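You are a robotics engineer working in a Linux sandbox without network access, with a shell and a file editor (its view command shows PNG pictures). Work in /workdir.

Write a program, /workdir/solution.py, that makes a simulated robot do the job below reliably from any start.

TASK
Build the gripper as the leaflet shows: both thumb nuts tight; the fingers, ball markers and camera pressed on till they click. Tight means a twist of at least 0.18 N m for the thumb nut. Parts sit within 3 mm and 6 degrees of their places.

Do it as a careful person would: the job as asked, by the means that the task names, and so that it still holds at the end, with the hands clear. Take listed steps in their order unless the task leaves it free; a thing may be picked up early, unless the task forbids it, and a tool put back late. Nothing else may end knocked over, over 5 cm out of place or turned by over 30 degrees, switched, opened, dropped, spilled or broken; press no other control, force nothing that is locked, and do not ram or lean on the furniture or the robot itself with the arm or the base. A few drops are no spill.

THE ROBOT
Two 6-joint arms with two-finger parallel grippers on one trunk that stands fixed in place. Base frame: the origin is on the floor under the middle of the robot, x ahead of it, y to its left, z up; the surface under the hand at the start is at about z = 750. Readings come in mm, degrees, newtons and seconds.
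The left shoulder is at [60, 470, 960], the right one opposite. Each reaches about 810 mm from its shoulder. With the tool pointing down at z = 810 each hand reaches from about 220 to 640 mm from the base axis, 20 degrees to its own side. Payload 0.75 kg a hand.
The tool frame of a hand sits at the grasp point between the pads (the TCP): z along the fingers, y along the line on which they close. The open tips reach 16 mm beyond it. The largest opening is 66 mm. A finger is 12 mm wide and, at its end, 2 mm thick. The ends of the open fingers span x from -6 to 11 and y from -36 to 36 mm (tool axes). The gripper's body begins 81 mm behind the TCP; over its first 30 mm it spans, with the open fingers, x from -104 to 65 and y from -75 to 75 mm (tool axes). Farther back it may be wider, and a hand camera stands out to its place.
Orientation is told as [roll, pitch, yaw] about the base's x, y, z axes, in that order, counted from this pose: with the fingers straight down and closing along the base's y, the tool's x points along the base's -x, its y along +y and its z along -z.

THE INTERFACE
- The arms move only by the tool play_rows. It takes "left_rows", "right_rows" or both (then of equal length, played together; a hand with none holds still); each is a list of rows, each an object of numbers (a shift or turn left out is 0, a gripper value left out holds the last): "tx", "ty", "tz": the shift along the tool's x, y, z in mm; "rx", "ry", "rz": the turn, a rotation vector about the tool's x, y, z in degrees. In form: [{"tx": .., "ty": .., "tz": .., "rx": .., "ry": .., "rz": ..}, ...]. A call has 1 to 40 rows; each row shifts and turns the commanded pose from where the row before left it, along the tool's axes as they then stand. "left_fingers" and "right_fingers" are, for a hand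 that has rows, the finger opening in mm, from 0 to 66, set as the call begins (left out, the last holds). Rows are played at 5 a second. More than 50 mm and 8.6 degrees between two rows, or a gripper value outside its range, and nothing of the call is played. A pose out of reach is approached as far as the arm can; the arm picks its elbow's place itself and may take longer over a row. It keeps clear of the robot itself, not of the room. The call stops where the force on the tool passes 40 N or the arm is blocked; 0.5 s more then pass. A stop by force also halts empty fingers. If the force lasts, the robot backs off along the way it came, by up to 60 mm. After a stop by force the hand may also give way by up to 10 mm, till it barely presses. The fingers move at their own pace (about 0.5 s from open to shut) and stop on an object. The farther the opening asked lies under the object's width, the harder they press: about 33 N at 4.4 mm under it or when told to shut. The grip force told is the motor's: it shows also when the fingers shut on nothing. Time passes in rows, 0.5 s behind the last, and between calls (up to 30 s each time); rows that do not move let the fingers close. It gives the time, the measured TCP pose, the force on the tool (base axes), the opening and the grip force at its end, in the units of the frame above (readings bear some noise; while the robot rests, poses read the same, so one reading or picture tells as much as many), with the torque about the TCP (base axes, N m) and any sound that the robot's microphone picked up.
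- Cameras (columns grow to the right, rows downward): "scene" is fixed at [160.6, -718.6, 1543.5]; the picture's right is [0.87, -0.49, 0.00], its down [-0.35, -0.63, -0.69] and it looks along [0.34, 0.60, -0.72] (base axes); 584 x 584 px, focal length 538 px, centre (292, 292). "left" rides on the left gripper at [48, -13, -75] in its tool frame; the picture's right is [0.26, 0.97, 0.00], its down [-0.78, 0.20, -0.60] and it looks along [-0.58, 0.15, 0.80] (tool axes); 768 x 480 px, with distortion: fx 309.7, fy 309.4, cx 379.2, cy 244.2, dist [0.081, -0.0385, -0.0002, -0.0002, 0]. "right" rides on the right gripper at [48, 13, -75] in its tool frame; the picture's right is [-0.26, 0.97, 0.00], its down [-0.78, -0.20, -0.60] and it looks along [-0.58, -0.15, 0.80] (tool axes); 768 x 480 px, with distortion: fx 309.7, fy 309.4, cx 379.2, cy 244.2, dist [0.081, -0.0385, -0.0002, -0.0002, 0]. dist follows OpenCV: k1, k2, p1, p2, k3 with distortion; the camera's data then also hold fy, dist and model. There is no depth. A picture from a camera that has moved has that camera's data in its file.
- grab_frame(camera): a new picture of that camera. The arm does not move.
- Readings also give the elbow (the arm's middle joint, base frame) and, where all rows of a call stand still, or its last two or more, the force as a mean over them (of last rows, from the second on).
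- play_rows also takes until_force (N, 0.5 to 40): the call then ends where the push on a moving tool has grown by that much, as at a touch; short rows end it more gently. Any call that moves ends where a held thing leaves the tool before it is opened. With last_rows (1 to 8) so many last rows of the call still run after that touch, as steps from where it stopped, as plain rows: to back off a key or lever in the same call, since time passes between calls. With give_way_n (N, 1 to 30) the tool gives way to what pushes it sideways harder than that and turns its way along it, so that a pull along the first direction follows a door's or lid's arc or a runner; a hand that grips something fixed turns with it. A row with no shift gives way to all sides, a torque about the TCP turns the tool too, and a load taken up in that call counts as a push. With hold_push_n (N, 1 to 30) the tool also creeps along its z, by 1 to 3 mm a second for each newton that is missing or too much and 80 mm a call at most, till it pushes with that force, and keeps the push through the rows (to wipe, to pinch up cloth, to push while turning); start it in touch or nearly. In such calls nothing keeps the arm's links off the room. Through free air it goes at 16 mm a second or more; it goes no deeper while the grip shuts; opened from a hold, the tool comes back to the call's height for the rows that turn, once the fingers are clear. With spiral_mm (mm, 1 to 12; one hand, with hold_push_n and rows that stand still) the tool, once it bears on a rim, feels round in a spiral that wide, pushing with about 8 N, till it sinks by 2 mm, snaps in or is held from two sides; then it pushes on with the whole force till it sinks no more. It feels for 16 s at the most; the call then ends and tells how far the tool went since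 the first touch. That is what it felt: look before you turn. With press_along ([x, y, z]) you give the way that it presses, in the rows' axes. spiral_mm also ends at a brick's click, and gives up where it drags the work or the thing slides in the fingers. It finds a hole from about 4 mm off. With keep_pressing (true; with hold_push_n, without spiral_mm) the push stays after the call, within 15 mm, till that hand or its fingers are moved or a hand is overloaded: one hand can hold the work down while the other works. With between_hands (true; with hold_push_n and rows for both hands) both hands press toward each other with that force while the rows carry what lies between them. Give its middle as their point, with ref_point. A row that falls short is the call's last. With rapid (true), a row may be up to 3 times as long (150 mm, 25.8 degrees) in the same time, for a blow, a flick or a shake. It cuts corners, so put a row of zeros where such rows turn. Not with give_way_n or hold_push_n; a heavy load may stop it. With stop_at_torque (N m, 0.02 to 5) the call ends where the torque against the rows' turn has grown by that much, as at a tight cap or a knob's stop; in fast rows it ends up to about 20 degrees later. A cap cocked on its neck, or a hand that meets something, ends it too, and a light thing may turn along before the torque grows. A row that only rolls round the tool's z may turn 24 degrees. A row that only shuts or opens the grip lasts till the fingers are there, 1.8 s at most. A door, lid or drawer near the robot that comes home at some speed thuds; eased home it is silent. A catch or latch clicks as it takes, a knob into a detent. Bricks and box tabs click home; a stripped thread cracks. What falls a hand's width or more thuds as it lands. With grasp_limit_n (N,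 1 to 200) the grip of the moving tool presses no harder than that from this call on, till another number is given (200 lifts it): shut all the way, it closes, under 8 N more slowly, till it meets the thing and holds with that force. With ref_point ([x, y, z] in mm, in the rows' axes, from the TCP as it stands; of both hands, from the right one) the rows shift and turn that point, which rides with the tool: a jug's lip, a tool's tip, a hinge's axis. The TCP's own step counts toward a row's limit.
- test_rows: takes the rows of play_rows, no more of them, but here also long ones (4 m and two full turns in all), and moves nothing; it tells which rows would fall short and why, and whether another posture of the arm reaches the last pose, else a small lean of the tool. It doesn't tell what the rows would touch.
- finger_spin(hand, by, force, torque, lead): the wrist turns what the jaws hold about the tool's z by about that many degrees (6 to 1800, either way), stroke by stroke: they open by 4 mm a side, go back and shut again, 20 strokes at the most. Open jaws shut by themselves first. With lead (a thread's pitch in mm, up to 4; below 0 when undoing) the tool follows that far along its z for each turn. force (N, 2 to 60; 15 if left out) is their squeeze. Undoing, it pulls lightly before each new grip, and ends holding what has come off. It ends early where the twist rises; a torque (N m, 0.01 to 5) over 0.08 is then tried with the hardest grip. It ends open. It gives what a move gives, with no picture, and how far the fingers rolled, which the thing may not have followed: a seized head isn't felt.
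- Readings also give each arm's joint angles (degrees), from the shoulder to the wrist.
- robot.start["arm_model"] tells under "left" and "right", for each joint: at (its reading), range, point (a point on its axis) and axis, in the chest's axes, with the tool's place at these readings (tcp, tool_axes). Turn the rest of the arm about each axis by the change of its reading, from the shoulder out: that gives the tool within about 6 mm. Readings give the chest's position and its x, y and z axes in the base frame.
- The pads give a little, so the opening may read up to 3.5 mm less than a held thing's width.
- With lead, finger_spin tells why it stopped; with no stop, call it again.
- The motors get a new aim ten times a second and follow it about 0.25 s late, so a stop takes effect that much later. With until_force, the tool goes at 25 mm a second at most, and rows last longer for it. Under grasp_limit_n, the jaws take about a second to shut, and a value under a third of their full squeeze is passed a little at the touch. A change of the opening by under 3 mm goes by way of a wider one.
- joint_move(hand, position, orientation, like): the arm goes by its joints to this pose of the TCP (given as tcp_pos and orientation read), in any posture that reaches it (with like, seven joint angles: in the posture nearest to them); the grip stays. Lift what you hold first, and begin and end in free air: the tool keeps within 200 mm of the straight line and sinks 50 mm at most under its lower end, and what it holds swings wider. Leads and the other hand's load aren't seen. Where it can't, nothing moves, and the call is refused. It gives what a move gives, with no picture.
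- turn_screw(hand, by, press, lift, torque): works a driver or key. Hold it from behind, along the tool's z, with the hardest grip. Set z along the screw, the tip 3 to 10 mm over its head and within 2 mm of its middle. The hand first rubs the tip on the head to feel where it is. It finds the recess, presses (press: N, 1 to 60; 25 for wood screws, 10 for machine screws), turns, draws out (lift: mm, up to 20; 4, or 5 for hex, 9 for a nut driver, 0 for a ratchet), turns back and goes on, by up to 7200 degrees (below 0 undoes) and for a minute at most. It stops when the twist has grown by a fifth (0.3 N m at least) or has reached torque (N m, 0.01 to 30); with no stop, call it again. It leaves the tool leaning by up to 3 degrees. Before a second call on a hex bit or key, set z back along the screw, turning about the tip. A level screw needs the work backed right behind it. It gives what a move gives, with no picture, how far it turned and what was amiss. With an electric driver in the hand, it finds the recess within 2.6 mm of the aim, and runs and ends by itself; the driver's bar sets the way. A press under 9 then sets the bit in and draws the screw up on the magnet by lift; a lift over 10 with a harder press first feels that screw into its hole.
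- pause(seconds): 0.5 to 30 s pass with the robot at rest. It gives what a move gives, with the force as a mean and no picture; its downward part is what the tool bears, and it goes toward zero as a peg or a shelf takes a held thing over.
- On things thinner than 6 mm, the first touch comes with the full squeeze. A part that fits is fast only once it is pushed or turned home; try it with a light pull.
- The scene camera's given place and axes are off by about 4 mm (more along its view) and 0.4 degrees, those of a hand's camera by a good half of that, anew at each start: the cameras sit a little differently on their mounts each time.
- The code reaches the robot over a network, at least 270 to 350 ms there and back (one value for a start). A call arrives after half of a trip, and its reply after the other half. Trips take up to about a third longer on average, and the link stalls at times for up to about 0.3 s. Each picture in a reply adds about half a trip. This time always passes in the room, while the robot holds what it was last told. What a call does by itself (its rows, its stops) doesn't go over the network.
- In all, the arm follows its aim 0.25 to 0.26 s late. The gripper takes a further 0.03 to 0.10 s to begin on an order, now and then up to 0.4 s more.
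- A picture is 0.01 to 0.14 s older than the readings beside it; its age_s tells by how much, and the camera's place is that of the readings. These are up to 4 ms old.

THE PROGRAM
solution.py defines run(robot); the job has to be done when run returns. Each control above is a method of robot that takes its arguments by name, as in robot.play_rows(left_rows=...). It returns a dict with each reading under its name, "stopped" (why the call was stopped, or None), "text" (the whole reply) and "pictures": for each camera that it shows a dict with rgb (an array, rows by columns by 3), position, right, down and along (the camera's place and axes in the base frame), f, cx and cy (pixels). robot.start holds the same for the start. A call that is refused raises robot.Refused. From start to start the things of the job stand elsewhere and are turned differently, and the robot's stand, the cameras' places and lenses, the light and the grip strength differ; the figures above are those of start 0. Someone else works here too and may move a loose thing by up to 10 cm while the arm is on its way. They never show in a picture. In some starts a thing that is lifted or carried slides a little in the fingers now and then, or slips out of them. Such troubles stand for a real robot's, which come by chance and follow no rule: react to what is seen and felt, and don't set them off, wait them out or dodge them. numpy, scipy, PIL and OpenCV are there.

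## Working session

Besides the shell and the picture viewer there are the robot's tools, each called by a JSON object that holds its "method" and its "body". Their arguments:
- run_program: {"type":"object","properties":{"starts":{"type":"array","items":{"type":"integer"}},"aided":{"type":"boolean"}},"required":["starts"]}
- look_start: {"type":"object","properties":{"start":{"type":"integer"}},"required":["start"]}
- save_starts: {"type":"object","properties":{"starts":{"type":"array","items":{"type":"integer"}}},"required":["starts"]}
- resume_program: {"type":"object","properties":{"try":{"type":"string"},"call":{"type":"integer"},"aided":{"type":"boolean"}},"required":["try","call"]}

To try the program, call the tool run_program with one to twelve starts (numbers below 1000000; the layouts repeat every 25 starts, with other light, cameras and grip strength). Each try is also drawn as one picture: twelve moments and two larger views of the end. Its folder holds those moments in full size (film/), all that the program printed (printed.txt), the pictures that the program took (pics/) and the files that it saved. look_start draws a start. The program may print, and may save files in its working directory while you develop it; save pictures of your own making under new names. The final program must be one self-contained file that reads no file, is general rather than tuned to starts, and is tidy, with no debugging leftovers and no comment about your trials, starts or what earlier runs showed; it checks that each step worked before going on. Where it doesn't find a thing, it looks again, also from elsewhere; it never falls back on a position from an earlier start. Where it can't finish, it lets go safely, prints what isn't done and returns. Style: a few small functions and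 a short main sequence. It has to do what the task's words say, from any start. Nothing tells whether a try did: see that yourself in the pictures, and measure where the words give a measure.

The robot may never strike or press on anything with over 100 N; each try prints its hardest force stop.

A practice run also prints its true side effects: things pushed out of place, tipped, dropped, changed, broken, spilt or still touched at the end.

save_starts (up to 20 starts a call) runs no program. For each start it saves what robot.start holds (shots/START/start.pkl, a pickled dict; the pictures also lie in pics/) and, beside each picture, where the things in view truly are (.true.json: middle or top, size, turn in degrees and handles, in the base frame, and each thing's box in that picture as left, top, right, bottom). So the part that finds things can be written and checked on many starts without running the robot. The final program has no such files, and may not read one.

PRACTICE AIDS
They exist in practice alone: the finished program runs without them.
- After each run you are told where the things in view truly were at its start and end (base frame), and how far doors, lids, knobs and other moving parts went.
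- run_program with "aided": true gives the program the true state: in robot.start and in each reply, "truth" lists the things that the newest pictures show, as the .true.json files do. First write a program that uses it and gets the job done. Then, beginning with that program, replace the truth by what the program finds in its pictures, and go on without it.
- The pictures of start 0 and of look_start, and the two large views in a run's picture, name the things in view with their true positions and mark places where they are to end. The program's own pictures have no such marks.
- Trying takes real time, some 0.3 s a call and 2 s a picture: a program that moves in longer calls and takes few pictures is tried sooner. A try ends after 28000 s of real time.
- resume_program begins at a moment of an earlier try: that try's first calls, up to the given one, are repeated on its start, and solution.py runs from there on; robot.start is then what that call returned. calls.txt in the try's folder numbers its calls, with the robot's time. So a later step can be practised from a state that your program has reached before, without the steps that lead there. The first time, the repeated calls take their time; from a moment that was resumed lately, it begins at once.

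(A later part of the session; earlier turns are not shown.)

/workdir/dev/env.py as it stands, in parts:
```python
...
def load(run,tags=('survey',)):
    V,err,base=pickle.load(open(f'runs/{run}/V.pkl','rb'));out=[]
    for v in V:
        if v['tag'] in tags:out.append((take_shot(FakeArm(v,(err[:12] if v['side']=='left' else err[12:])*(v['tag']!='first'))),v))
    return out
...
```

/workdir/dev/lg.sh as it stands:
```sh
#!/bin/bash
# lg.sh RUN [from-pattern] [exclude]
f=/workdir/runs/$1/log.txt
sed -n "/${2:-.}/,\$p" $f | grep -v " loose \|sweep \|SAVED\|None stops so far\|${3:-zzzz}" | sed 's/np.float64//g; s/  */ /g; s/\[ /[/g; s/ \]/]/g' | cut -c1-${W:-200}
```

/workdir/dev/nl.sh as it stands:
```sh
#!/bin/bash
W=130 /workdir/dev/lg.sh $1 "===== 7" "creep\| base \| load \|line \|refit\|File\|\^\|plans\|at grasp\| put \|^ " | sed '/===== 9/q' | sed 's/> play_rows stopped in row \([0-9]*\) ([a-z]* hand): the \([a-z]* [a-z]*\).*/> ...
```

```bash
cd /workdir; cat > dev/ny.py <<'E'
import sys,glob,pickle,math
run=sys.argv[1];lo=int(sys.argv[2]);last=None
for f in sorted(glob.glob(f'/workdir/runs/{run}/k/*.pkl')):
    c=int(f.split('/')[-1][:4])
    if lo<=c:
        T=pickle.load(open(f,'rb'))['truth'] or [];B=[t for t in T if t['name']=='gripper base']
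        if not B:continue
        B=B[0];now=[('LR'[t['centre'][1]<B['centre'][1]],int(t['centre'][2]),int((t['yaw']-B['yaw'])%360)) for t in T if t['name']=='thumb nut' and 820<t['centre'][2]<836 and math.dist(t['centre'][:2],B['centre'][:2])<80]
        if now and now!=last:print(c,*now,end='; ');last=now
print()
E
for s in 3 4 5 6 9 10 14 18 21; do c=$(grep -a "===== 7" runs/024_start$s/log.txt | cut -d'|' -f1); echo "## $s"; python dev/ny.py 024_start$s $c | cut -c1-900; done; for s in 14 16 18 21; do echo "#### $s"; dev/nl.sh 024_start$s | cut -c1-900; echo; done
```

```text
## 3
593 ('R', 833, 282); 652 ('R', 827, 237); 676 ('R', 827, 236); 
## 4
360 ('R', 833, 10); 411 ('R', 827, 326); 439 ('R', 827, 325); 
## 5
527 ('R', 833, 107); 578 ('R', 827, 63); 594 ('R', 827, 62); 630 ('L', 833, 241) ('R', 827, 63); 673 ('L', 829, 331) ('R', 827, 63); 707 ('L', 828, 172) ('R', 827, 62); 742 ('L', 827, 205) ('R', 827, 63); 
## 6
416 ('R', 835, 246); 425 ('R', 827, 13); 443 ('R', 827, 14); 445 ('R', 827, 12); 447 ('R', 827, 9); 450 ('R', 827, 10); 459 ('R', 827, 9); 463 ('R', 827, 8); 469 ('R', 827, 7); 472 ('R', 835, 14) ('R', 827, 0); 475 ('R', 827, 358); 478 ('R', 827, 355); 480 ('R', 827, 0); 484 ('R', 827, 1); 545 ('R', 833, 183); 596 ('R', 827, 143); 689 ('R', 827, 140); 746 ('R', 827, 139); 
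## 9
337 ('R', 833, 287); 388 ('R', 827, 249); 403 ('R', 827, 248); 436 ('L', 834, 159) ('R', 827, 248); 439 ('R', 827, 248); 444 ('L', 833, 157) ('R', 827, 249); 503 ('L', 827, 125) ('R', 827, 248); 520 ('L', 827, 124) ('R', 827, 248); 
## 10
338 ('R', 835, 179); 340 ('R', 833, 180); 411 ('R', 827, 183); 437 ('R', 827, 182); 448 ('R', 827, 183); 451 ('R', 827, 184); 454 ('R', 827, 195); 456 ('R', 827, 196); 467 ('R', 827, 205); 470 ('R', 827, 204); 473 ('R', 827, 207); 477 ('R', 827, 206); 485 ('R', 827, 205); 488 ('R', 827, 226); 495 ('R', 827, 212); 497 ('R', 827, 209); 501 ('R', 827, 204); 505 ('R', 827, 203); 507 ('R', 827, 204); 549 ('R', 827, 205); 567 ('R', 827, 206); 571 ('R', 827, 207); 577 ('R', 827, 205); 585 ('R', 827, 211); 591 ('R', 827, 210); 595 ('R', 827, 212); 597 ('R', 827, 213); 600 ('R', 827, 214); 603 ('R', 827, 215); 607 ('R', 827, 203); 609 ('R', 827, 198); 615 ('R', 827, 196); 618 ('R', 827, 197); 621 ('R', 827, 196); 627 ('R', 827, 195); 653 ('R', 827, 196); 659 ('R', 827, 197); 663 ('R', 827, 196); 665 ('R', 827, 195); 672 ('R', 827, 196); 675 ('R', 827, 197); 682 ('R', 827, 201); 684 ('R', 827, 254
## 14
446 ('R', 833, 169); 448 ('R', 834, 168); 491 ('R', 827, 273); 523 ('L', 833, 143) ('R', 827, 272); 526 ('R', 827, 272); 528 ('L', 834, 143) ('R', 827, 272); 530 ('L', 833, 138) ('R', 827, 272); 580 ('L', 827, 113) ('R', 827, 273); 595 ('L', 827, 106) ('R', 827, 273); 
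## 18
345 ('R', 833, 204); 396 ('R', 827, 163); 414 ('R', 827, 295); 
## 21
402 ('R', 834, 289); 453 ('R', 827, 249); 507 ('L', 833, 170) ('R', 827, 249); 566 ('L', 827, 159) ('R', 827, 250); 585 ('L', 827, 146) ('R', 827, 250); 
#### 14
1008 ===== 7 thumb nut wall 1320; 
1030 TR it is not where it was; 
1070 at [0.18 1.43 6.59 0.01 -0.17 0.63]; 1076 bear 2.5 2.5 [0.46 1.47 6.22 0.21 0.03 0.33] [-4.2, -6.5, -2.9] False; 1076 at [0.51 1.06 6.72 -0.12 -0.05 0.4]; 1080 True 233 [0.45 1.4 29.49] 24.0 [-0.11, 0.13, 0.05]; 1092 True 517 [1.77 1.74 27.09] 24.4 [-0.04, 0.05, 0.12]; 1102 True 801 [1.63 1.76 26.81] 24.0 [-0.11, 0.21, 0.12]; 1114 True 1085 [1.3 1.52 25.63] 24.2 [-0.16, 0.34, 0.06]; 1125 True 1369 [2.01 2.08 25.03] 24.2 [0.05, 0.2, 0.13]; 1136 True 1653 [1.35 1.4 24.46] 23.8 [-0.14, 0.29, 0.05]; 1152 True 1936 [1.67 1.46 23.36] 24.4 [-0.15, 0.21, 0.1]; 1172 True 2221 [1.08 1.06 22.49] 23.8 [-0.04, 0.45, 0.06]; 1190 >28 torque grew; 1190 False 2428 [2.67 0.4 21.89] 23.8 [0.09, -0.01, -0.28]; 1197 tighten [0. 0.24 0.24 0.24 0.29 0.38] 0.06; 1203 seat thumb nut 0.85 [0.69 -0.83 0.71 0.17 0.07 0.01] TRUE [0.2 -0.3 0.5] yaw 0 tilt 0; 
1203 ===== 8 thumb nut wall 1693; 
1286 at [-0.64 -1.57 7.53 -0.35 0.28 0.18]; 1292 bear 2.5 2.5 [-0.01 -0.66 5.78 0.23 -0.42 -0.12] [-6.8, -12.6, 0.7] False; 1292 at [0.09 0.53 5.84 -0.14 -0.28 -0.24]; 1296 True 225 [-1.39 -0.8 25.7] 23.8 [-0.11, 0.26, 0.1]; 1307 True 509 [-2.72 -1.36 28.69] 23.8 [-0.09, 0.15, 0.07]; 1318 True 793 [-1.99 -3.41 23.21] 24.4 [-0.03, 0.24, 0.02]; 1329 True 1077 [-2.12 -4.54 22.76] 23.8 [0.04, 0.18, 0.09]; 1341 True 1361 [-3.83 -6.54 22.32] 24.0 [0.08, 0.23, 0.09]; 1352 True 1645 [-4.46 -7.4 20.46] 23.8 [0.07, 0.11, 0.11]; 1370 True 1930 [-5.41 -8.21 23.25] 23.8 [-0.1, 0.2, 0.12]; 1387 True 2213 [-3.71 -8.82 20.28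] 24.0 [-0.08, -0.03, 0.17]; 1397 >9 held thing; 1397 False 2267 [-7. 4.74 22.33] 0.0 [-0.12, 0.0, -0.06]; 1408 tighten [0. -0.09 -0.06 -0.04 -0.03 -0.02 -0.07 -0.08 -0.02] 0.17; 1417 TR it does not get tight; 
1455 >6 torque grew; 1455 False 30 [0.23 -0.31 23.11] 24.0 [0.08, 0.15, -0.28]; 1458 tighten [0. 0.27 0.34] 0.15; 1463 seat thumb nut 0.83 [0.19 0.35 0.76 -0.16 -0.04 -0.] TRUE [-0.4 -0.9 0.5] yaw 0 tilt 0; 
1463 ===== 9 finger wall 2123; 

#### 16
1309 ===== 7 thumb nut wall 1785; 
1352 at [-0.42 -0.04 7.17 0.07 0.27 0.4]; 1358 True 234 [-0.36 -0.74 28.91] 24.4 [-0.16, -0.06, 0.09]; 1368 True 518 [0.95 -0.37 29.86] 23.9 [0.1, -0.01, 0.07]; 1379 True 802 [0.19 -1.43 28.64] 24.4 [-0.16, -0.04, 0.07]; 1390 True 1086 [-0.46 -1.91 27.93] 23.7 [-0.23, -0.02, 0.16]; 1401 True 1371 [-0.41 -2.01 27.12] 24.4 [-0.17, 0.04, 0.08]; 1412 True 1655 [-0.72 -2.47 25.69] 23.7 [-0.14, 0.01, 0.08]; 1428 True 1939 [0.19 -1.66 25.42] 24.4 [-0.03, -0.21, 0.2]; 1443 True 2224 [-2.69 -5.42 24.92] 23.0 [0.07, 0.2, 0.11]; 1455 >15 held thing; 1455 False 2327 [4.66 5.24 24.02] 0.0 [-0.1, 0.13, -0.14]; 1465 tighten [0. 0.07 0.03 0.03 0.01 0.03 0.05 0.06 0.04] 0.11; 1474 TR it does not get tight; 
1512 TR it lies otherwise than it seemed; 
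1529 TR it lies otherwise than it seemed; 
1553 >3 torque grew; 1553 False 5 [1.64 5.92 21.81] 22.5 [-0.21, -0.03, -0.26]; 1563 tighten [0. 0.13 0.12 0.23 0.24 0.21 0.1 0.3 0.44] 0.15; 1568 seat thumb nut 0.84 [0.85 0.09 1.12 -0.02 0.01 0.01] TRUE [0.2 -1. 0.5] yaw 0 tilt 0; 
1568 ===== 8 thumb nut wall 2217; 
1578 TR there is no way to take it; 
1581 TR there is no way to take it; 
1584 TR there is no way to take it; 
1586 TR there is no way to take it; 
1589 TR there is no way to take it; 
1591 TR there is no way to take it; 
1594 TR there is no way to take it; 
1594 SKIPPED 8; 1594 ===== 9 finger wall 2248; 

#### 18
797 ===== 7 thumb nut wall 991; 
840 at [-0.01 1.2 6.72 -0.04 0.14 0.68]; 843 True 233 [-1.18 0.55 25.15] 24.0 [0.0, -0.02, 0.06]; 854 True 517 [1.28 0.6 24.96] 24.0 [0.02, 0.05, 0.12]; 865 True 801 [1.88 0.98 24.56] 24.4 [0.1, 0.14, 0.09]; 876 True 1085 [0.93 0.38 23.57] 23.8 [-0.05, 0.22, 0.05]; 887 True 1369 [1.51 0.99 22.76] 24.4 [-0.19, 0.28, 0.04]; 898 True 1653 [1.58 0.67 21.96] 23.8 [0.16, 0.05, 0.15]; 913 True 1938 [1.47 0.84 20.97] 24.4 [0.04, 0.03, 0.15]; 928 True 2221 [1.67 0.87 20.59] 23.8 [-0.15, -0.04, 0.43]; 939 >19 held thing; 939 False 2346 [11.41 7.67 20.55] 0.0 [0.11, -0.01, -0.13]; 949 tighten [0. -0.14 -0.15 -0.11 -0.08 -0.05 -0.14 -0.11 -0.08] 0.25; 959 TR it does not get tight; 
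1006 True 91 [12.04 4.11 23.59] 11.2 [0.14, -0.11, 0.09]; 1017 TR it does not get tight; 
1634 TR it lies otherwise than it seemed; 
1903 Traceback (most recent call last):; TimeoutError: cap; ; 1907 > play_rows None right hand out of reach, approached as far as the arm can: row 11 (row 11: joint 5 at its end (1 is at t; 1907 travel stopped clock: 1907.2; left_tcp_pos: [236.0, 540.2, 1079.9]; left_orientation: [-3.7, 0.8, 4.0]; left_force: [-3.6, -2.6, -3.8]; left_ft_torque: [0.02, -0.1, 0.1]; left_finger_gap: 64.4; left_finger_force: 0.1; left_joint angles: [-25.1, -30.7, 0.0, 114.8, 3.2, 98.1, -20.8]; left_elbow: [-32.0, 427.0, 1248.1]; right [25.88 -267.68 -136.4 4.37 1.14 8.29]; 1913 END rss 244 cpu 126 wall 2310; 

#### 21
884 ===== 7 thumb nut wall 1111; 
899 TR it lies otherwise than it seemed; 
975 at [0.26 -0.97 8.55 0.05 -0.07 0.4]; 979 True 233 [-0.95 -0.32 28.55] 23.8 [-0.11, -0.19, 0.09]; 991 True 517 [2.38 1.26 30.87] 24.2 [0.02, -0.29, 0.18]; 1002 True 801 [0.63 -0.36 28.89] 23.9 [-0.11, 0.06, 0.08]; 1013 True 1085 [0.29 -0.59 27.97] 23.8 [0.24, -0.15, 0.05]; 1024 True 1369 [1.13 -0.05 27.51] 24.3 [-0.1, -0.11, 0.06]; 1037 True 1654 [0.2 -0.68 26.36] 23.8 [-0.03, -0.02, 0.09]; 1052 True 1938 [0.78 -0.67 25.58] 24.4 [0.07, -0.24, 0.1]; 1070 True 2222 [-1.46 -2.44 25.1] 23.6 [-0.04, 0.09, 0.22]; 1080 >8 held thing; 1080 False 2259 [-1.86 8.42 24.84] 0.0 [-0.15, 0.02, -0.04]; 1090 tighten [0. -0.17 -0.19 -0.07 -0.05 -0.12 -0.15 -0.1 -0.07] 0.22; 1099 TR it does not get tight; 
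1142 >3 torque grew; 1142 False 2 [0.41 1.08 23.21] 24.3 [-0.21, 0.04, -0.22]; 1146 tighten [0. 0.23 0.26 0.26] 0.15; 1152 seat thumb nut 0.77 [0.43 0.81 0.38 0.09 0.37 -0.01] TRUE [0.6 0.9 0.5] yaw 0 tilt 0; 
1152 ===== 8 thumb nut wall 1512; 
1239 at [-0.21 1.1 6.53 -0.11 0.01 -0.42]; 1243 True 237 [-1.29 0.41 27.08] 24.3 [-0.19, 0.1, 0.12]; 1254 True 522 [-1.47 0.36 28.67] 23.9 [-0.07, 0.31, 0.12]; 1267 True 806 [1.14 0.82 25.54] 24.2 [0.07, -0.02, 0.09]; 1278 True 1090 [-0.19 -0.26 26.52] 24.2 [-0.09, 0.19, 0.13]; 1288 True 1374 [-0.02 0.2 24.53] 24.0 [-0.1, -0.06, 0.16]; 1300 True 1658 [-0.55 -0.4 24.12] 24.4 [-0.13, 0.32, 0.09]; 1315 >19 torque grew; 1315 False 1853 [-0.45 0.57 23.82] 23.6 [-0.23, -0.09, -0.09]; 1325 tighten [0. 0.05 0.01 0.05 0.03 0.03 0.05 0.01 0.04] 0.09; 1345 True 2137 [0.57 0.26 25.56] 23.8 [-0.07, -0.05, 0.14]; 1356 >11 held thing; 1356 False 2196 [2.25 10.87 26.72] 0.0 [0.1, 0.0, -0.08]; 1366 tighten [0. -0.06 -0.11 -0.04 -0.01 -0.08 -0.01 0.02 -0.08] 0.14; 1375 TR it does not get tight; 
1414 >4 torque grew; 1414 False 10 [-0.65 1.56 22.85] 23.6 [-0.03, 0.04, -0.21]; 1421 tighten [0. 0.15 0.21 0.22 0.2 0.25 0.27] 0.15; 1427 seat thumb nut 0.78 [-0.15 0.91 0.69 -0.08 0.17 -0.] TRUE [-0.5 0.9 0.5] yaw 0 tilt 0; 
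1427 ===== 9 finger wall 1929; 
```

```bash
cd /workdir; W=190 dev/lg.sh 024_start8 "===== 5" "creep" | sed '/===== 6/q' | head -40; W=190 dev/lg.sh 024_start13 "===== 4" "creep" | sed '/===== 5/q' | head -24
```

```text
297|766 ===== 5 rack wall 940
297|766 plans [((2.3), 5, 'right', 0, 11.5, 31.5, [519.0, -278.0, 769.0], np.True_)]
299|773 refit rack [(0.48), (0.4)] [2.08 1.54 -0.94 0.22 0.03 -0.72] True off 7
303|781 refit rack [(0.41), (0.34)] [0.59 -0.1 -0.5 0.18 -0.06 -0.04] True off 7
303|781 TROUBLE rack it is not where it was
307|791 refit rack [(0.63), (0.59)] [-0.48 -1.37 -0.46 0.43 -0.01 -0.09] True off 6
307|791 plans [((2.3), 5, 'right', 0, 11.5, 31.5, [518.0, -279.0, 768.0], np.True_)]
309|798 refit rack [(0.44), (0.37)] [1.97 0.45 -0.71 -0.17 -0.17 -0.57] True off 7
309|798 TROUBLE rack it is not where it was
323|829 refit rack [(0.52), (0.52)] [-0.89 -1.8 -0.95 0.57 -0.16 0.25] True off 6
325|833 refit rack [(0.47), (0.53)] [-1.9 -0.67 -0.74 -0.65 0.09 8.48] True off 154
341|869 refit rack [(0.57), (0.55)] [-0.49 -2.51 -2.13 0.52 -0.04 -0.28] True off 7
341|869 plans [((2.3), 5, 'right', 0, 11.5, 31.5, [517.0, -279.0, 767.0], np.True_)]
343|877 refit rack [(0.46), (0.4)] [0.99 0.09 0.08 -0.1 -0.25 -0.82] True off 7
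347|884 refit rack [(0.39), (0.31)] [0.08 -0.8 0.24 0.1 -0.03 0.23] True off 7
347|884 TROUBLE rack it is not where it was
351|895 refit rack [(0.62), (0.59)] [-1.72 -2.21 -2.64 0.53 -0.07 -0.61] True off 6
351|895 plans [((2.3), 5, 'right', 0, 11.5, 31.5, [518.0, -279.0, 769.0], np.True_)]
353|902 refit rack [(0.47), (0.45)] [1.53 0.49 -0.91 0.11 -0.04 -0.71] True off 7
357|910 refit rack [(0.36), (0.31)] [0.17 -0.86 -0.29 -0.06 -0.13 0.01] True off 7
357|910 TROUBLE rack it is not where it was
361|920 refit rack [(0.59), (0.57)] [-1.3 -2.22 -2.83 0.62 -0. 0.] True off 6
361|920 plans [((2.3), 5, 'right', 0, 11.5, 31.5, [517.0, -279.0, 769.0], np.True_)]
363|927 refit rack [(0.5), (0.45)] [0.51 0.24 -0.49 0.18 0.23 -0.53] True off 7
366|933 refit rack [(0.39), (0.37)] [0.73 -0.25 -0.41 0.15 -0.17 -0.24] True off 7
366|933 TROUBLE rack it is not where it was
370|943 refit rack [(0.59), (0.57)] [-1.44 -2.11 -2.92 0.63 -0.03 -0.27] True off 6
370|943 plans [((2.3), 5, 'right', 0, 11.5, 31.5, [518.0, -279.0, 769.0], np.True_)]
372|950 refit rack [(0.45), (0.36)] [1.2 0.57 -1.31 0.02 -0.32 -0.72] True off 7
372|950 TROUBLE rack it is not where it was
382|975 refit rack [(0.61), (0.58)] [-1.41 -2.31 -2.85 0.57 -0.15 -0.87] True off 6
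382|975 plans [((2.3), 5, 'right', 0, 11.5, 31.5, [517.0, -279.0, 769.0], np.True_)]
384|982 refit rack [(0.45), (0.44)] [0.8 0.2 -1.24 -0.17 0.03 -0.41] True off 7
387|987 refit rack [(0.36), (0.29)] [0.35 -0.51 0.06 0.22 -0.05 0.03] True off 7
387|987 TROUBLE rack it is not where it was
387|987 SKIPPED 5
387|987 ===== 6 cover wall 1192
233|629 ===== 4 rack wall 760
235|635 refit rack [(0.6), (0.59)] [-1.92 -1.1 -0.98 0.14 0.07 0.49] True off 5
235|635 plans [((18.8), 4, 'right', 40, 11, 31, [745.0, -361.0, 770.0], np.True_), ((13.6), None, 'right', 40, 11, 31, [745.0, -361.0, 770.0], np.True_), ((2.4), 4, 'right', 0, 11.5, 31.5, [
237|644 refit rack [(0.46), (0.47)] [-0.05 0.88 -0.94 0.05 -0.05 -0.5] True off 4
241|652 refit rack [(0.44), (0.4)] [0.72 0.52 -1.18 0.02 -0.28 0.14] True off 4
241|652 TROUBLE rack it is not where it was
245|661 refit rack [(0.59), (0.59)] [0.39 -0.21 -0.42 0.53 0.13 -0.91] True off 5
245|661 plans [((18.8), 4, 'right', 40, 11, 31, [745.0, -361.0, 770.0], np.True_), ((13.6), None, 'right', 40, 11, 31, [745.0, -361.0, 770.0], np.True_), ((2.4), 4, 'right', 0, 11.5, 31.5, [
247|669 refit rack [(0.49), (0.49)] [-0.03 0.61 -1.65 -0.46 -0.07 0.48] True off 4
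251|677 refit rack [(0.4), (0.35)] [0.37 0.01 0.05 -0.06 -0.25 0.39] True off 4
251|677 TROUBLE rack it is not where it was
255|687 refit rack [(0.59), (0.58)] [0.49 -0.48 -0.92 0.29 0.18 -0.07] True off 5
255|687 plans [((18.8), 4, 'right', 40, 11, 31, [745.0, -361.0, 770.0], np.True_), ((13.6), None, 'right', 40, 11, 31, [745.0, -361.0, 770.0], np.True_), ((2.4), 4, 'right', 0, 11.5, 31.5, [
257|695 refit rack [(0.49), (0.38)] [-0.05 0.99 -1.65 -0.1 -0.32 -0.67] True off 4
261|703 refit rack [(0.42), (0.27)] [0.49 -0.02 0.05 -0.13 -0.03 0.32] True off 4
261|703 TROUBLE rack it is not where it was
265|712 refit rack [(0.59), (0.59)] [0.83 -0.36 -0.11 0.62 0.1 -0.56] True off 5
265|712 plans [((18.8), 4, 'right', 40, 11, 31, [745.0, -361.0, 770.0], np.True_), ((13.6), None, 'right', 40, 11, 31, [745.0, -361.0, 770.0], np.True_), ((2.4), 4, 'right', 0, 11.5, 31.5, [
267|720 refit rack [(0.52), (0.48)] [0.07 0.66 -2.24 -0.66 -0.3 -0.14] True off 4
271|728 refit rack [(0.45), (0.34)] [0.34 -0.02 -0.35 0.13 -0.09 0.37] True off 4
271|728 TROUBLE rack it is not where it was
275|738 refit rack [(0.63), (0.62)] [0.76 -0.28 -0.97 0.21 0.08 0.11] True off 5
275|738 plans [((18.8), 4, 'right', 40, 11, 31, [745.0, -361.0, 770.0], np.True_), ((13.6), None, 'right', 40, 11, 31, [745.0, -361.0, 770.0], np.True_), ((2.4), 4, 'right', 0, 11.5, 31.5, [
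277|746 refit rack [(0.54), (0.51)] [-0.07 0.45 -1.09 -0.18 0.01 -0.79] True off 4
```

```bash
cd /workdir; cat dev/k3.py; grep -a " loose " runs/024_start3/log.txt | cut -c1-110;  W=190 dev/lg.sh 024_start3 "===== 4" "creep" | sed '/===== 5/q' | head -50
```

```text
# k3.py RUN:call ... : raw zoom and overlay side by side
exec(open('/workdir/dev/env.py').read())
L=[];N=int(os.environ.get('N',380))
for a in sys.argv[1:]:
    r,c,*t=a.split(':');fs=sorted(glob.glob(glob.glob(f'runs/{r}*')[0]+f'/k/{int(c):04d}_*{"".join(t)}.pkl'));sh,d=kept(fs[0]);it=d['items']
    px=outline(sh,*it[-1])[1];c=(px.min(0)+px.max(0))/2;h=np.ptp(px,axis=0).max()/2+18;k=N/(2*h);M=np.array([[k,0,N/2-k*c[0]],[0,k,N/2-k*c[1]]])
    im=cv2.warpAffine(show(sh,.7),M,(N,N),flags=cv2.INTER_CUBIC)
    for j,(s,p) in enumerate(it):
        for u in outline(sh,s,p,[(a,b) for a,b in it if b is not p])[1]@M[:,:2].T+M[:,2]:cv2.circle(im,tuple(np.round(u*16).astype(int)),16,(0,255,0) if j<len(it)-1 else (0,0,255),-1,cv2.LINE_AA,4)
    L.append(im)
cv2.imwrite('tmp/a.png',grid(L,min(1520//N,len(L))))
83|243   loose ball marker 0.77 [ 583. -514.  777.] 0 up err 8.0
83|243   loose ball marker 0.75 [ 490. -353.  776.] 0 up err 7.0
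83|243   loose camera 0.75 [ 472. -162.  770.] 98 up err 4.0
83|243   loose cover 0.9 [543. 374. 770.] 57 up err 12.5
83|243   loose deck 0.83 [637. 371. 774.] 64 up err 13.0
83|243   loose driver board 0.65 [460. 380. 768.] 58 up err 10.9
83|243   loose finger 0.86 [ 529. -200.  782.] 51 up err 5.0
83|243   loose finger 0.68 [ 602. -235.  781.] -27 up err 5.1
83|243   loose motor 0.75 [532. 160. 775.] 17 up err 10.4
83|243   loose motor 0.48 [823. 652. 777.] 8 up err 571.8
83|243   loose motor 0.43 [754. 311. 782.] 6 up err 264.4
83|243   loose pinion 0.67 [ 651. -100.  763.] 0 up err 9.4
83|243   loose rack 0.52 [ 470. -252.  771.] -180 up err 3.3
83|243   loose rack 0.5 [ 629. -344.  773.] 173 up err 6.8
83|243   loose rack 0.47 [711. 181. 774.] -109 up err 497.8
83|243   loose rack 0.46 [811. 307. 773.] 91 up err 657.4
83|243   loose thumb nut 0.8 [ 604. -174.  760.] 0 up err 5.9
83|243   loose thumb nut 0.65 [ 688. -322.  759.] 0 up err 7.8
291|710 ===== 4 rack wall 901
293|715 refit rack [(0.46), (0.45)] [-2.35 1.94 -1.47 0.31 -0.33 1.98] True off 2
295|720 refit rack [(0.61), (0.65)] [-3.25 0.87 -1.52 -0.6 0. -0.31] True off 7
298|733 refit rack [(0.39), (0.56)] [-28.75 16.33 7.14 60.29 84.98 83.64] False off 512
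300|742 refit rack [(0.54), (0.5)] [2.2 3.81 1.28 -1.72 -5.76 6.17] False off 511
302|750 refit rack [(0.21), (0.45)] [2.83 -6.77 13.86 -7.46 -22.22 4.25] False off 498
304|755 refit rack [(0.2), (0.37)] [-31.38 59.47 8.2 104.7 0.47 -0.79] False off 610
324|835 refit rack [(0.39), (0.54)] [73.19 14.94 45.15 -25.06 -90.85 20.13] False off 511
326|842 refit rack [(0.4), (0.42)] [0.07 -0.2 -3.24 4.11 3.34 -0.83] False off 515
331|861 refit rack [(0.47), (0.47)] [1.11 1.83 -1.38 -0.09 -0.24 0.22] True off 3
358|950 refit rack [(0.34), (0.52)] [-24.6 -0.25 -19.09 -2.04 87.37 23.22] False off 684
360|954 refit rack [(0.01), (0.35)] [34.84 2.83 -42.37 7.28 -77.96 6.14] False off 693
390|1050 refit rack [(0.32), (0.52)] [-47.28 -1.05 33.49 125.68 -2.25 118.49] False off 637
392|1054 refit rack [(0.34), (0.45)] [3.94 1.63 -5.01 10.72 0.32 -2.66] False off 430
394|1058 refit rack [(0.37), (0.62)] [9.04 3.26 10.33 84.8 -17.43 7.14] False off 510
396|1062 refit rack [(0.31), (0.49)] [-3.53 -2.95 -7.54 15.02 15.94 -4.27] False off 519
399|1075 refit rack [(0.22), (0.25)] [-0.31 -1.23 -2.07 -0.29 0.07 -0.73] True off 192
402|1086 refit rack [(0.31), (0.33)] [1.99 -5.22 20.35 -2.23 134.37 -117.08] True off 888
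404|1095 refit rack [(0.13), (0.47)] [30.7 40.55 7.99 -67.33 -71.71 71.64] False off 509
406|1101 base left 0.76 [1.54 0.21 -1.44 0.23 0.06 -0.15] 4.5
409|1116 base right 0.73 [0.56 -1.18 0.97 -0.03 0.25 0.02] 3.9
412|1132 base left 0.75 [-2.17 2.59 0.28 0.23 0.65 -0.47] 9.9
415|1148 base right 0.73 [-1.04 -0.88 -0.61 -0.1 0.05 0.4] 1.9
418|1163 refit rack [(0.44), (0.34)] [-2.58 -1.91 3.75 -6.24 0.39 -1.09] False off 360
420|1166 refit rack [(0.16), (0.39)] [-30.54 6.86 27.93 125.45 -17.1 110.11] False off 373
422|1170 refit rack [(0.24), (0.53)] [3.81 12.85 -16.84 -5.23 -8.17 31.14] False off 363
425|1184 refit rack [(0.27), (0.43)] [11.67 8.71 7.14 -0.04 137.39 -116.29] True off 321
451|1268 refit rack [(0.58), (0.54)] [-1.56 -1.49 -3.62 -0.63 -0.14 -1.83] True off 5
451|1268 plans [((3.8), 5, 'right', -10, 11.5, 31.5, [632.0, -346.0, 771.0], np.True_), ((2.3), 5, 'right', 0, 11.5, 31.5, [474.0, -251.0, 768.0], np.True_)]
453|1273 refit rack [(0.71)] [-0.48 1.86 -1.93 0.71 0.04 1.4] True off 6
456|1278 refit rack [(0.68), (0.44)] [0.24 -0.18 -0.53 0.42 0.08 -0.08] True off 6
458|1283 at grasp [0.22 0.03 0.27 -0.2 0.19 -0.12] gap 9.8 11.5
460|1286 load rack [0.63] [0. -0.11 -1.32 0.98 -0.45 0.93] gap 9.8
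462|1292 load rack [0.73] [-0.04 -0.15 0.06 0.13 0.18 -0.42] gap 9.8
462|1292 base right 0.61 [0.33 0.72 -1.08 0.09 -0.08 0.04] 3.6
462|1292 line 2.91 [-2.82 -0.14 -14.03 0.05 0.21 -0.57]
465|1297 load rack [0.78] [-0.08 -0.02 0.04 0.05 0.07 -0.21] gap 9.8
465|1297 base right 0.57 [0.22 0.36 -1.05 0.08 0.25 -0.06] 4.6
465|1297 base right 0.59 [0.09 0.27 -1.16 0.07 -0.31 0.05] 5.7
465|1297 line 1.77 [1.27 0.76 3.52 -0.06 0.48 -0.08]
468|1303 load rack [0.77] [-0.04 0.04 -0.03 0.08 -0. -0.12] gap 9.8
468|1303 base right 0.61 [1.42 -1.66 0.72 -0.05 -0.42 -0.15] 7.2
468|1303 line 3.74 [1.61 3.13 2.65 -0.08 0.35 -0.35]
470|1306 load rack [0.77] [-0.05 0.05 -0.06 -0.06 0.14 -0.19] gap 9.8
470|1306 base right 0.57 [-1.02 1.34 -0.8 0.07 0.37 -0.02] 6.0
470|1306 base right 0.6 [-1.14 1.2 -0.9 0.04 -0.21 0.14] 4.2
470|1306 line 1.82 [-1.26 -0.95 -2.4 0.04 -0.11 -0.28]
471|1310 peck [-0.23 -0.21 5.23 -0.08 -0.08 -0.36] [-0.4, -1.5, 1.6] False
472|1310 load rack [0.78] [-0. -0.02 0.01 -0. -0.13 -0.02] gap 9.8
472|1310 base right 0.58 [0.14 0.39 -0.5 0.08 -0.09 -0.04] 1.2
```

```bash
cd /workdir; N=370 python dev/k3.py 024_start8:299 024_start8:303 024_start8:307 024_start13:237 024_start13:241 024_start13:245 024_start3:293 024_start3:331 && echo ok
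```

```text
ok
```

View /workdir/tmp/a.png

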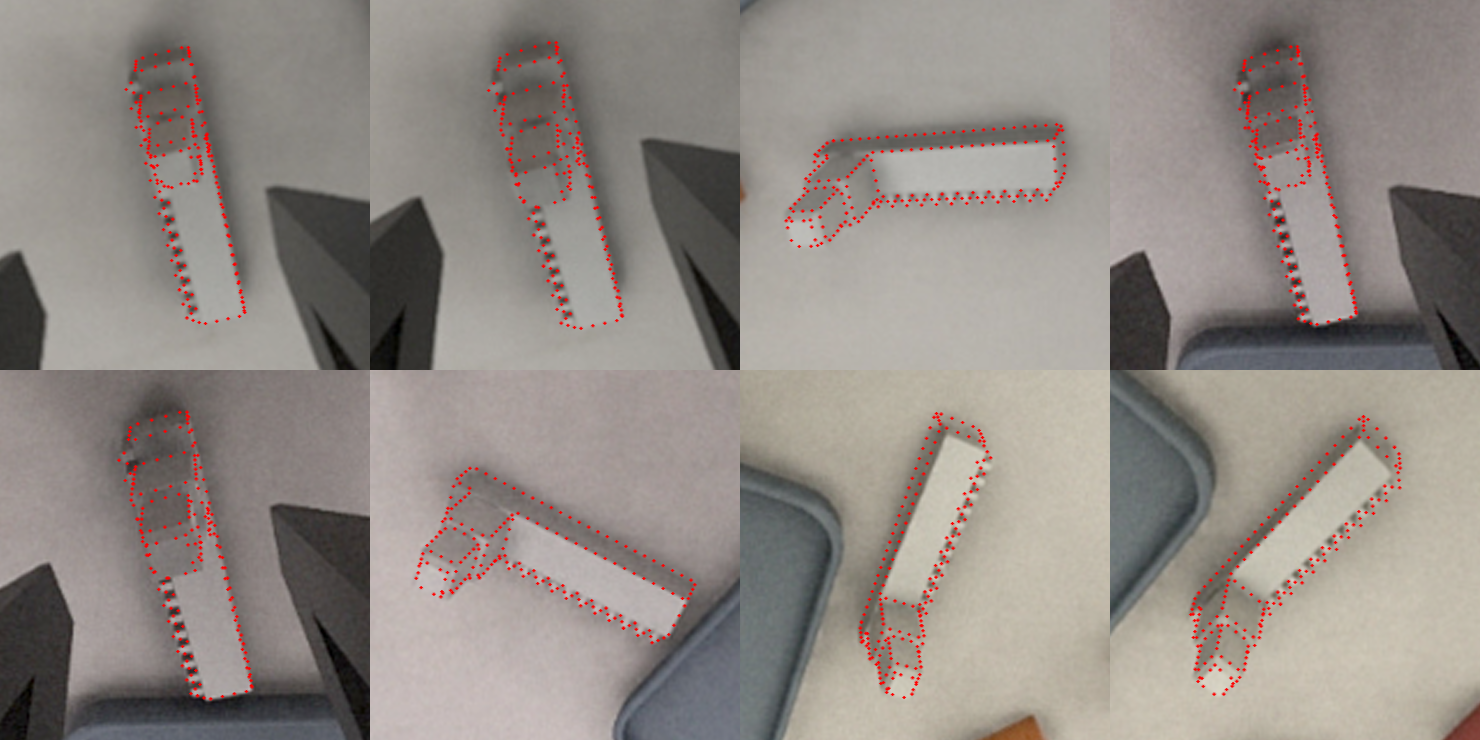

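```bash
cd /workdir; W=170 dev/lg.sh 024_start9 "===== 9" "creep" | head -75 | cut -d'|' -f1,2 | sed 's/np.True_/T/g'
```

```text
520|1248 ===== 9 finger wall 1693
520|1248 plans [((2.1), 9, 'right', -10, 19.4, 39.4, [658.0, -561.0, 782.0], T), ((0.1), 9, 'right', 0, 16, 36, [393.0, -451.0, 783.0], T)]
524|1262 base right 0.63 [0.41 -1.85 -0.16 -0.33 -0.25 -0.02] 3.7
524|1262 seat rack 0.69 [-1.68 -0.71 -0.24 0.25 -0.53 0.57] TRUE [-2.3 0.7 -0.1] yaw 0 tilt 0
526|1270 refit finger [(0.66), (0.66)] [-0.51 0.99 -0.94 -0.29 -0.22 0.17] True off 2
530|1278 refit finger [(0.62), (0.6)] [-0.17 -0.11 -0.14 -0.1 -0.03 -0.01] True off 1
532|1284 at grasp [-0.19 0.63 1.01 -0.21 0.18 -0.18] gap 15.1 16
534|1286 load finger [0.6, 0.59] [1.23 -0.29 -0.68 0.78 -0.68 1.96] gap 15.1
536|1294 load finger [0.6, 0.61] [0.09 0.18 -0.09 -0.36 0.02 0.07] gap 15.1
536|1294 base right 0.62 [0.02 -0.13 -0.25 -0.25 -0.08 0.02] 1.5
536|1294 line 5.61 [5.55 -0.06 -10.42 -0.04 0.46 -0.02]
539|1299 load finger [0.6, 0.6] [0.05 -0.05 0.01 -0.02 0.02 0.04] gap 15.1
539|1299 base right 0.6 [0.14 0.03 0.12 -0.27 -0.03 -0.15] 1.5
539|1299 line 2.52 [2.34 -0.73 1.13 0.08 0.12 0.03]
542|1305 load finger [0.58, 0.58] [0.02 0.03 -0.01 -0.05 -0.03 -0.09] gap 15.1
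542|1305 base right 0.6 [-0.19 0.01 -0.15 -0.29 -0.03 0.06] 1.8
542|1305 line 0.99 [0.23 0.85 -1.25 -0.27 0.11 -0.08]
543|1308 peck [-2.45 2.19 14.79 0.68 0.48 0.1] [2.3, 4.3, 9.8] False
544|1310 peck [1.3 -2.16 7.96 -0.22 -0.02 -0.08] [0.6, -0.2, 3.0] False
545|1310 load finger [0.56, 0.56] [0.04 -0.01 -0.01 -0.02 0. -0.01] gap 15.1
545|1310 base right 0.6 [-0.27 0.33 0.13 -0.01 0.12 -0.03] 0.4
545|1310 at [1.33 -2.21 7.59 -0.45 -0.15 -0.04]
546|1313 lowered [0.05 1.56 0.8 0.35 -0.04 0.18] [-0.7, -3.0, 4.2] False
547|1313 load finger [0.57, 0.57] [-0. 0.03 -0.03 -0.02 -0.01 -0.06] gap 15.1
547|1313 base right 0.58 [0.26 -0.36 -0.05 -0.35 0.08 0.02] 2.7
547|1313 height 1.1
548|1315 > play_rows None heard: snap
548|1315 bear 5 0 [0.8 -0.29 0.17 0.09 -0.22 0.02] [-3.3, -4.2, 10.7] True
548|1315 height 0.2
552|1321 base right 0.62 [-0.62 0.02 -0.39 -0.02 0.39 0.17] 3.7
552|1321 seat finger 0.52 [-0.16 -2.33 -1.42 -0.67 -0.33 1.84] TRUE [0.4 -4.5 0.5] yaw 2 tilt 5
552|1321 ===== 10 finger wall 1780
552|1321 plans [((2.9), 10, 'right', -10, 19.4, 39.4, [658.0, -561.0, 782.0], T)]
554|1327 base right 0.72 [1.01 -0.19 0.69 0. -0.42 0.13] 5.4
554|1327 seat rack 0.74 [0.07 -0.98 0.38 -0.05 -0.33 0.63] TRUE [0.7 0.7 -0.1] yaw 1 tilt 0
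556|1335 refit finger [(0.71)] [-2.15 -1.52 -0.19 0.09 0.46 -0.13] True off 2
561|1344 refit finger [(0.72)] [0.23 -0.3 0.12 0.02 0.13 -0.07] True off 1
563|1349 at grasp [-0.81 -0.63 0.72 0.03 -0.24 -0.26] gap 18.9 19.4
565|1351 load finger [0.67] [0.58 0.4 -0.86 -0.15 0.1 0.03] gap 18.9
567|1359 load finger [0.71] [0.14 0.01 -0.1 -0.03 0.02 0.09] gap 18.9
567|1359 base right 0.64 [-0.34 0.03 -0.05 0.11 0.43 -0.18] 3.9
567|1359 line 4.38 [1.8 0.51 -16.35 -0.27 -0.37 0.22]
570|1365 load finger [0.7] [0.07 0.01 -0.09 -0.03 -0.1 -0.01] gap 18.9
570|1365 base right 0.69 [0.24 -0.26 0.18 0.19 -0.24 0.07] 2.0
570|1365 line 0.78 [-0.07 0.87 0.23 0.31 0.5 0.2]
571|1368 peck [0.72 0.17 9.8 -0.5 0.3 0.3] [0.4, -0.4, 2.9] False
572|1368 load finger [0.71] [-0.03 0.03 0.01 0.04 0.08 0.06] gap 18.9
572|1368 base right 0.65 [0.35 0.25 0.28 0.05 -0.44 0.02] 4.3
572|1368 at [0.71 0.61 9.56 -0.57 -0.02 0.22]
573|1370 > play_rows None heard: snap
573|1370 lowered [1.03 1.77 -0.04 -0.07 0.07 0.06] [-0.3, -0.3, 4.8] True
573|1370 height -0.0
577|1375 base right 0.6 [-0.37 -0.64 -0.69 -0.16 -0.43 0.16] 5.9
577|1375 seat finger 0.5 [0.29 -1.79 0.2 1.83 -0.04 1.58] TRUE [1.9 -3.3 0.5] yaw 0 tilt 5
579|1385 base right 0.5 [-1.36 1.27 0.75 0.3 0.26 -0.23] 4.7
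579|1385 base right 0.5 [-1.36 1.26 0.74 0.3 0.25 -0.23] 4.2
579|1385 base right 0.5 [-1.39 1.26 0.67 0.3 0.26 -0.23] 3.5
581|1391 base right 0.59 [-0.69 0.28 0.66 0. 0.06 -0.36] 1.6
581|1391 seat finger 0.81 [1.4 -1.62 0.79 3.62 -0.77 1.6] TRUE [1.9 -3.3 0.5] yaw 0 tilt 5
581|1391 TROUBLE finger it does not sit in its place
584|1404 base? 0.13 [278.66 -94.61 751.17 0.02 -0.33 83.18]
587|1418 base? 0.19 [286.76 -45.31 749.67 0.04 0.72 -93.83]
590|1430 base? 0.12 [281.17 9.17 750.87 -0.14 -0.01 -12.86]
593|1444 base? 0.09 [274.95 8.62 750.95 -0.09 -0.12 175.12]
593|1444 base? 0.05 [168.82 302.7 750.96 0.1 0.09 104.22]
596|1461 base? 0.06 [175.95 -136.92 751.04 -0.13 0.12 68.7]
599|1476 base? 0.12 [278.18 -135.8 750.24 0.07 0.04 -0.1]
602|1490 base? 0.13 [148.57 -194.24 751.04 -0.37 0.27 -90.06]
602|1490 base? 0.12 [238.36 -47.94 751.27 0.19 0.05 -84.54]
605|1505 base? 0.18 [286.21 -44.33 750.57 0.49 0.29 86.6]
605|1505 base? 0.15 [147.75 183.88 750.92 -0.27 0.17 -89.89]
608|1517 base? 0.16 [282.11 -14.71 751.67 -0.04 -0.16 88.83]
608|1517 base? 0.11 [405.67 305.8 750.61 -0.05 0.14 -97.86]
611|1531 base? 0.11 [504.63 254.09 751.71 -0.9 -0.14 178.27]
611|1531 base? 0.08 [198.3 55.91 749.25 -0.78 -0.39 87.51]
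```

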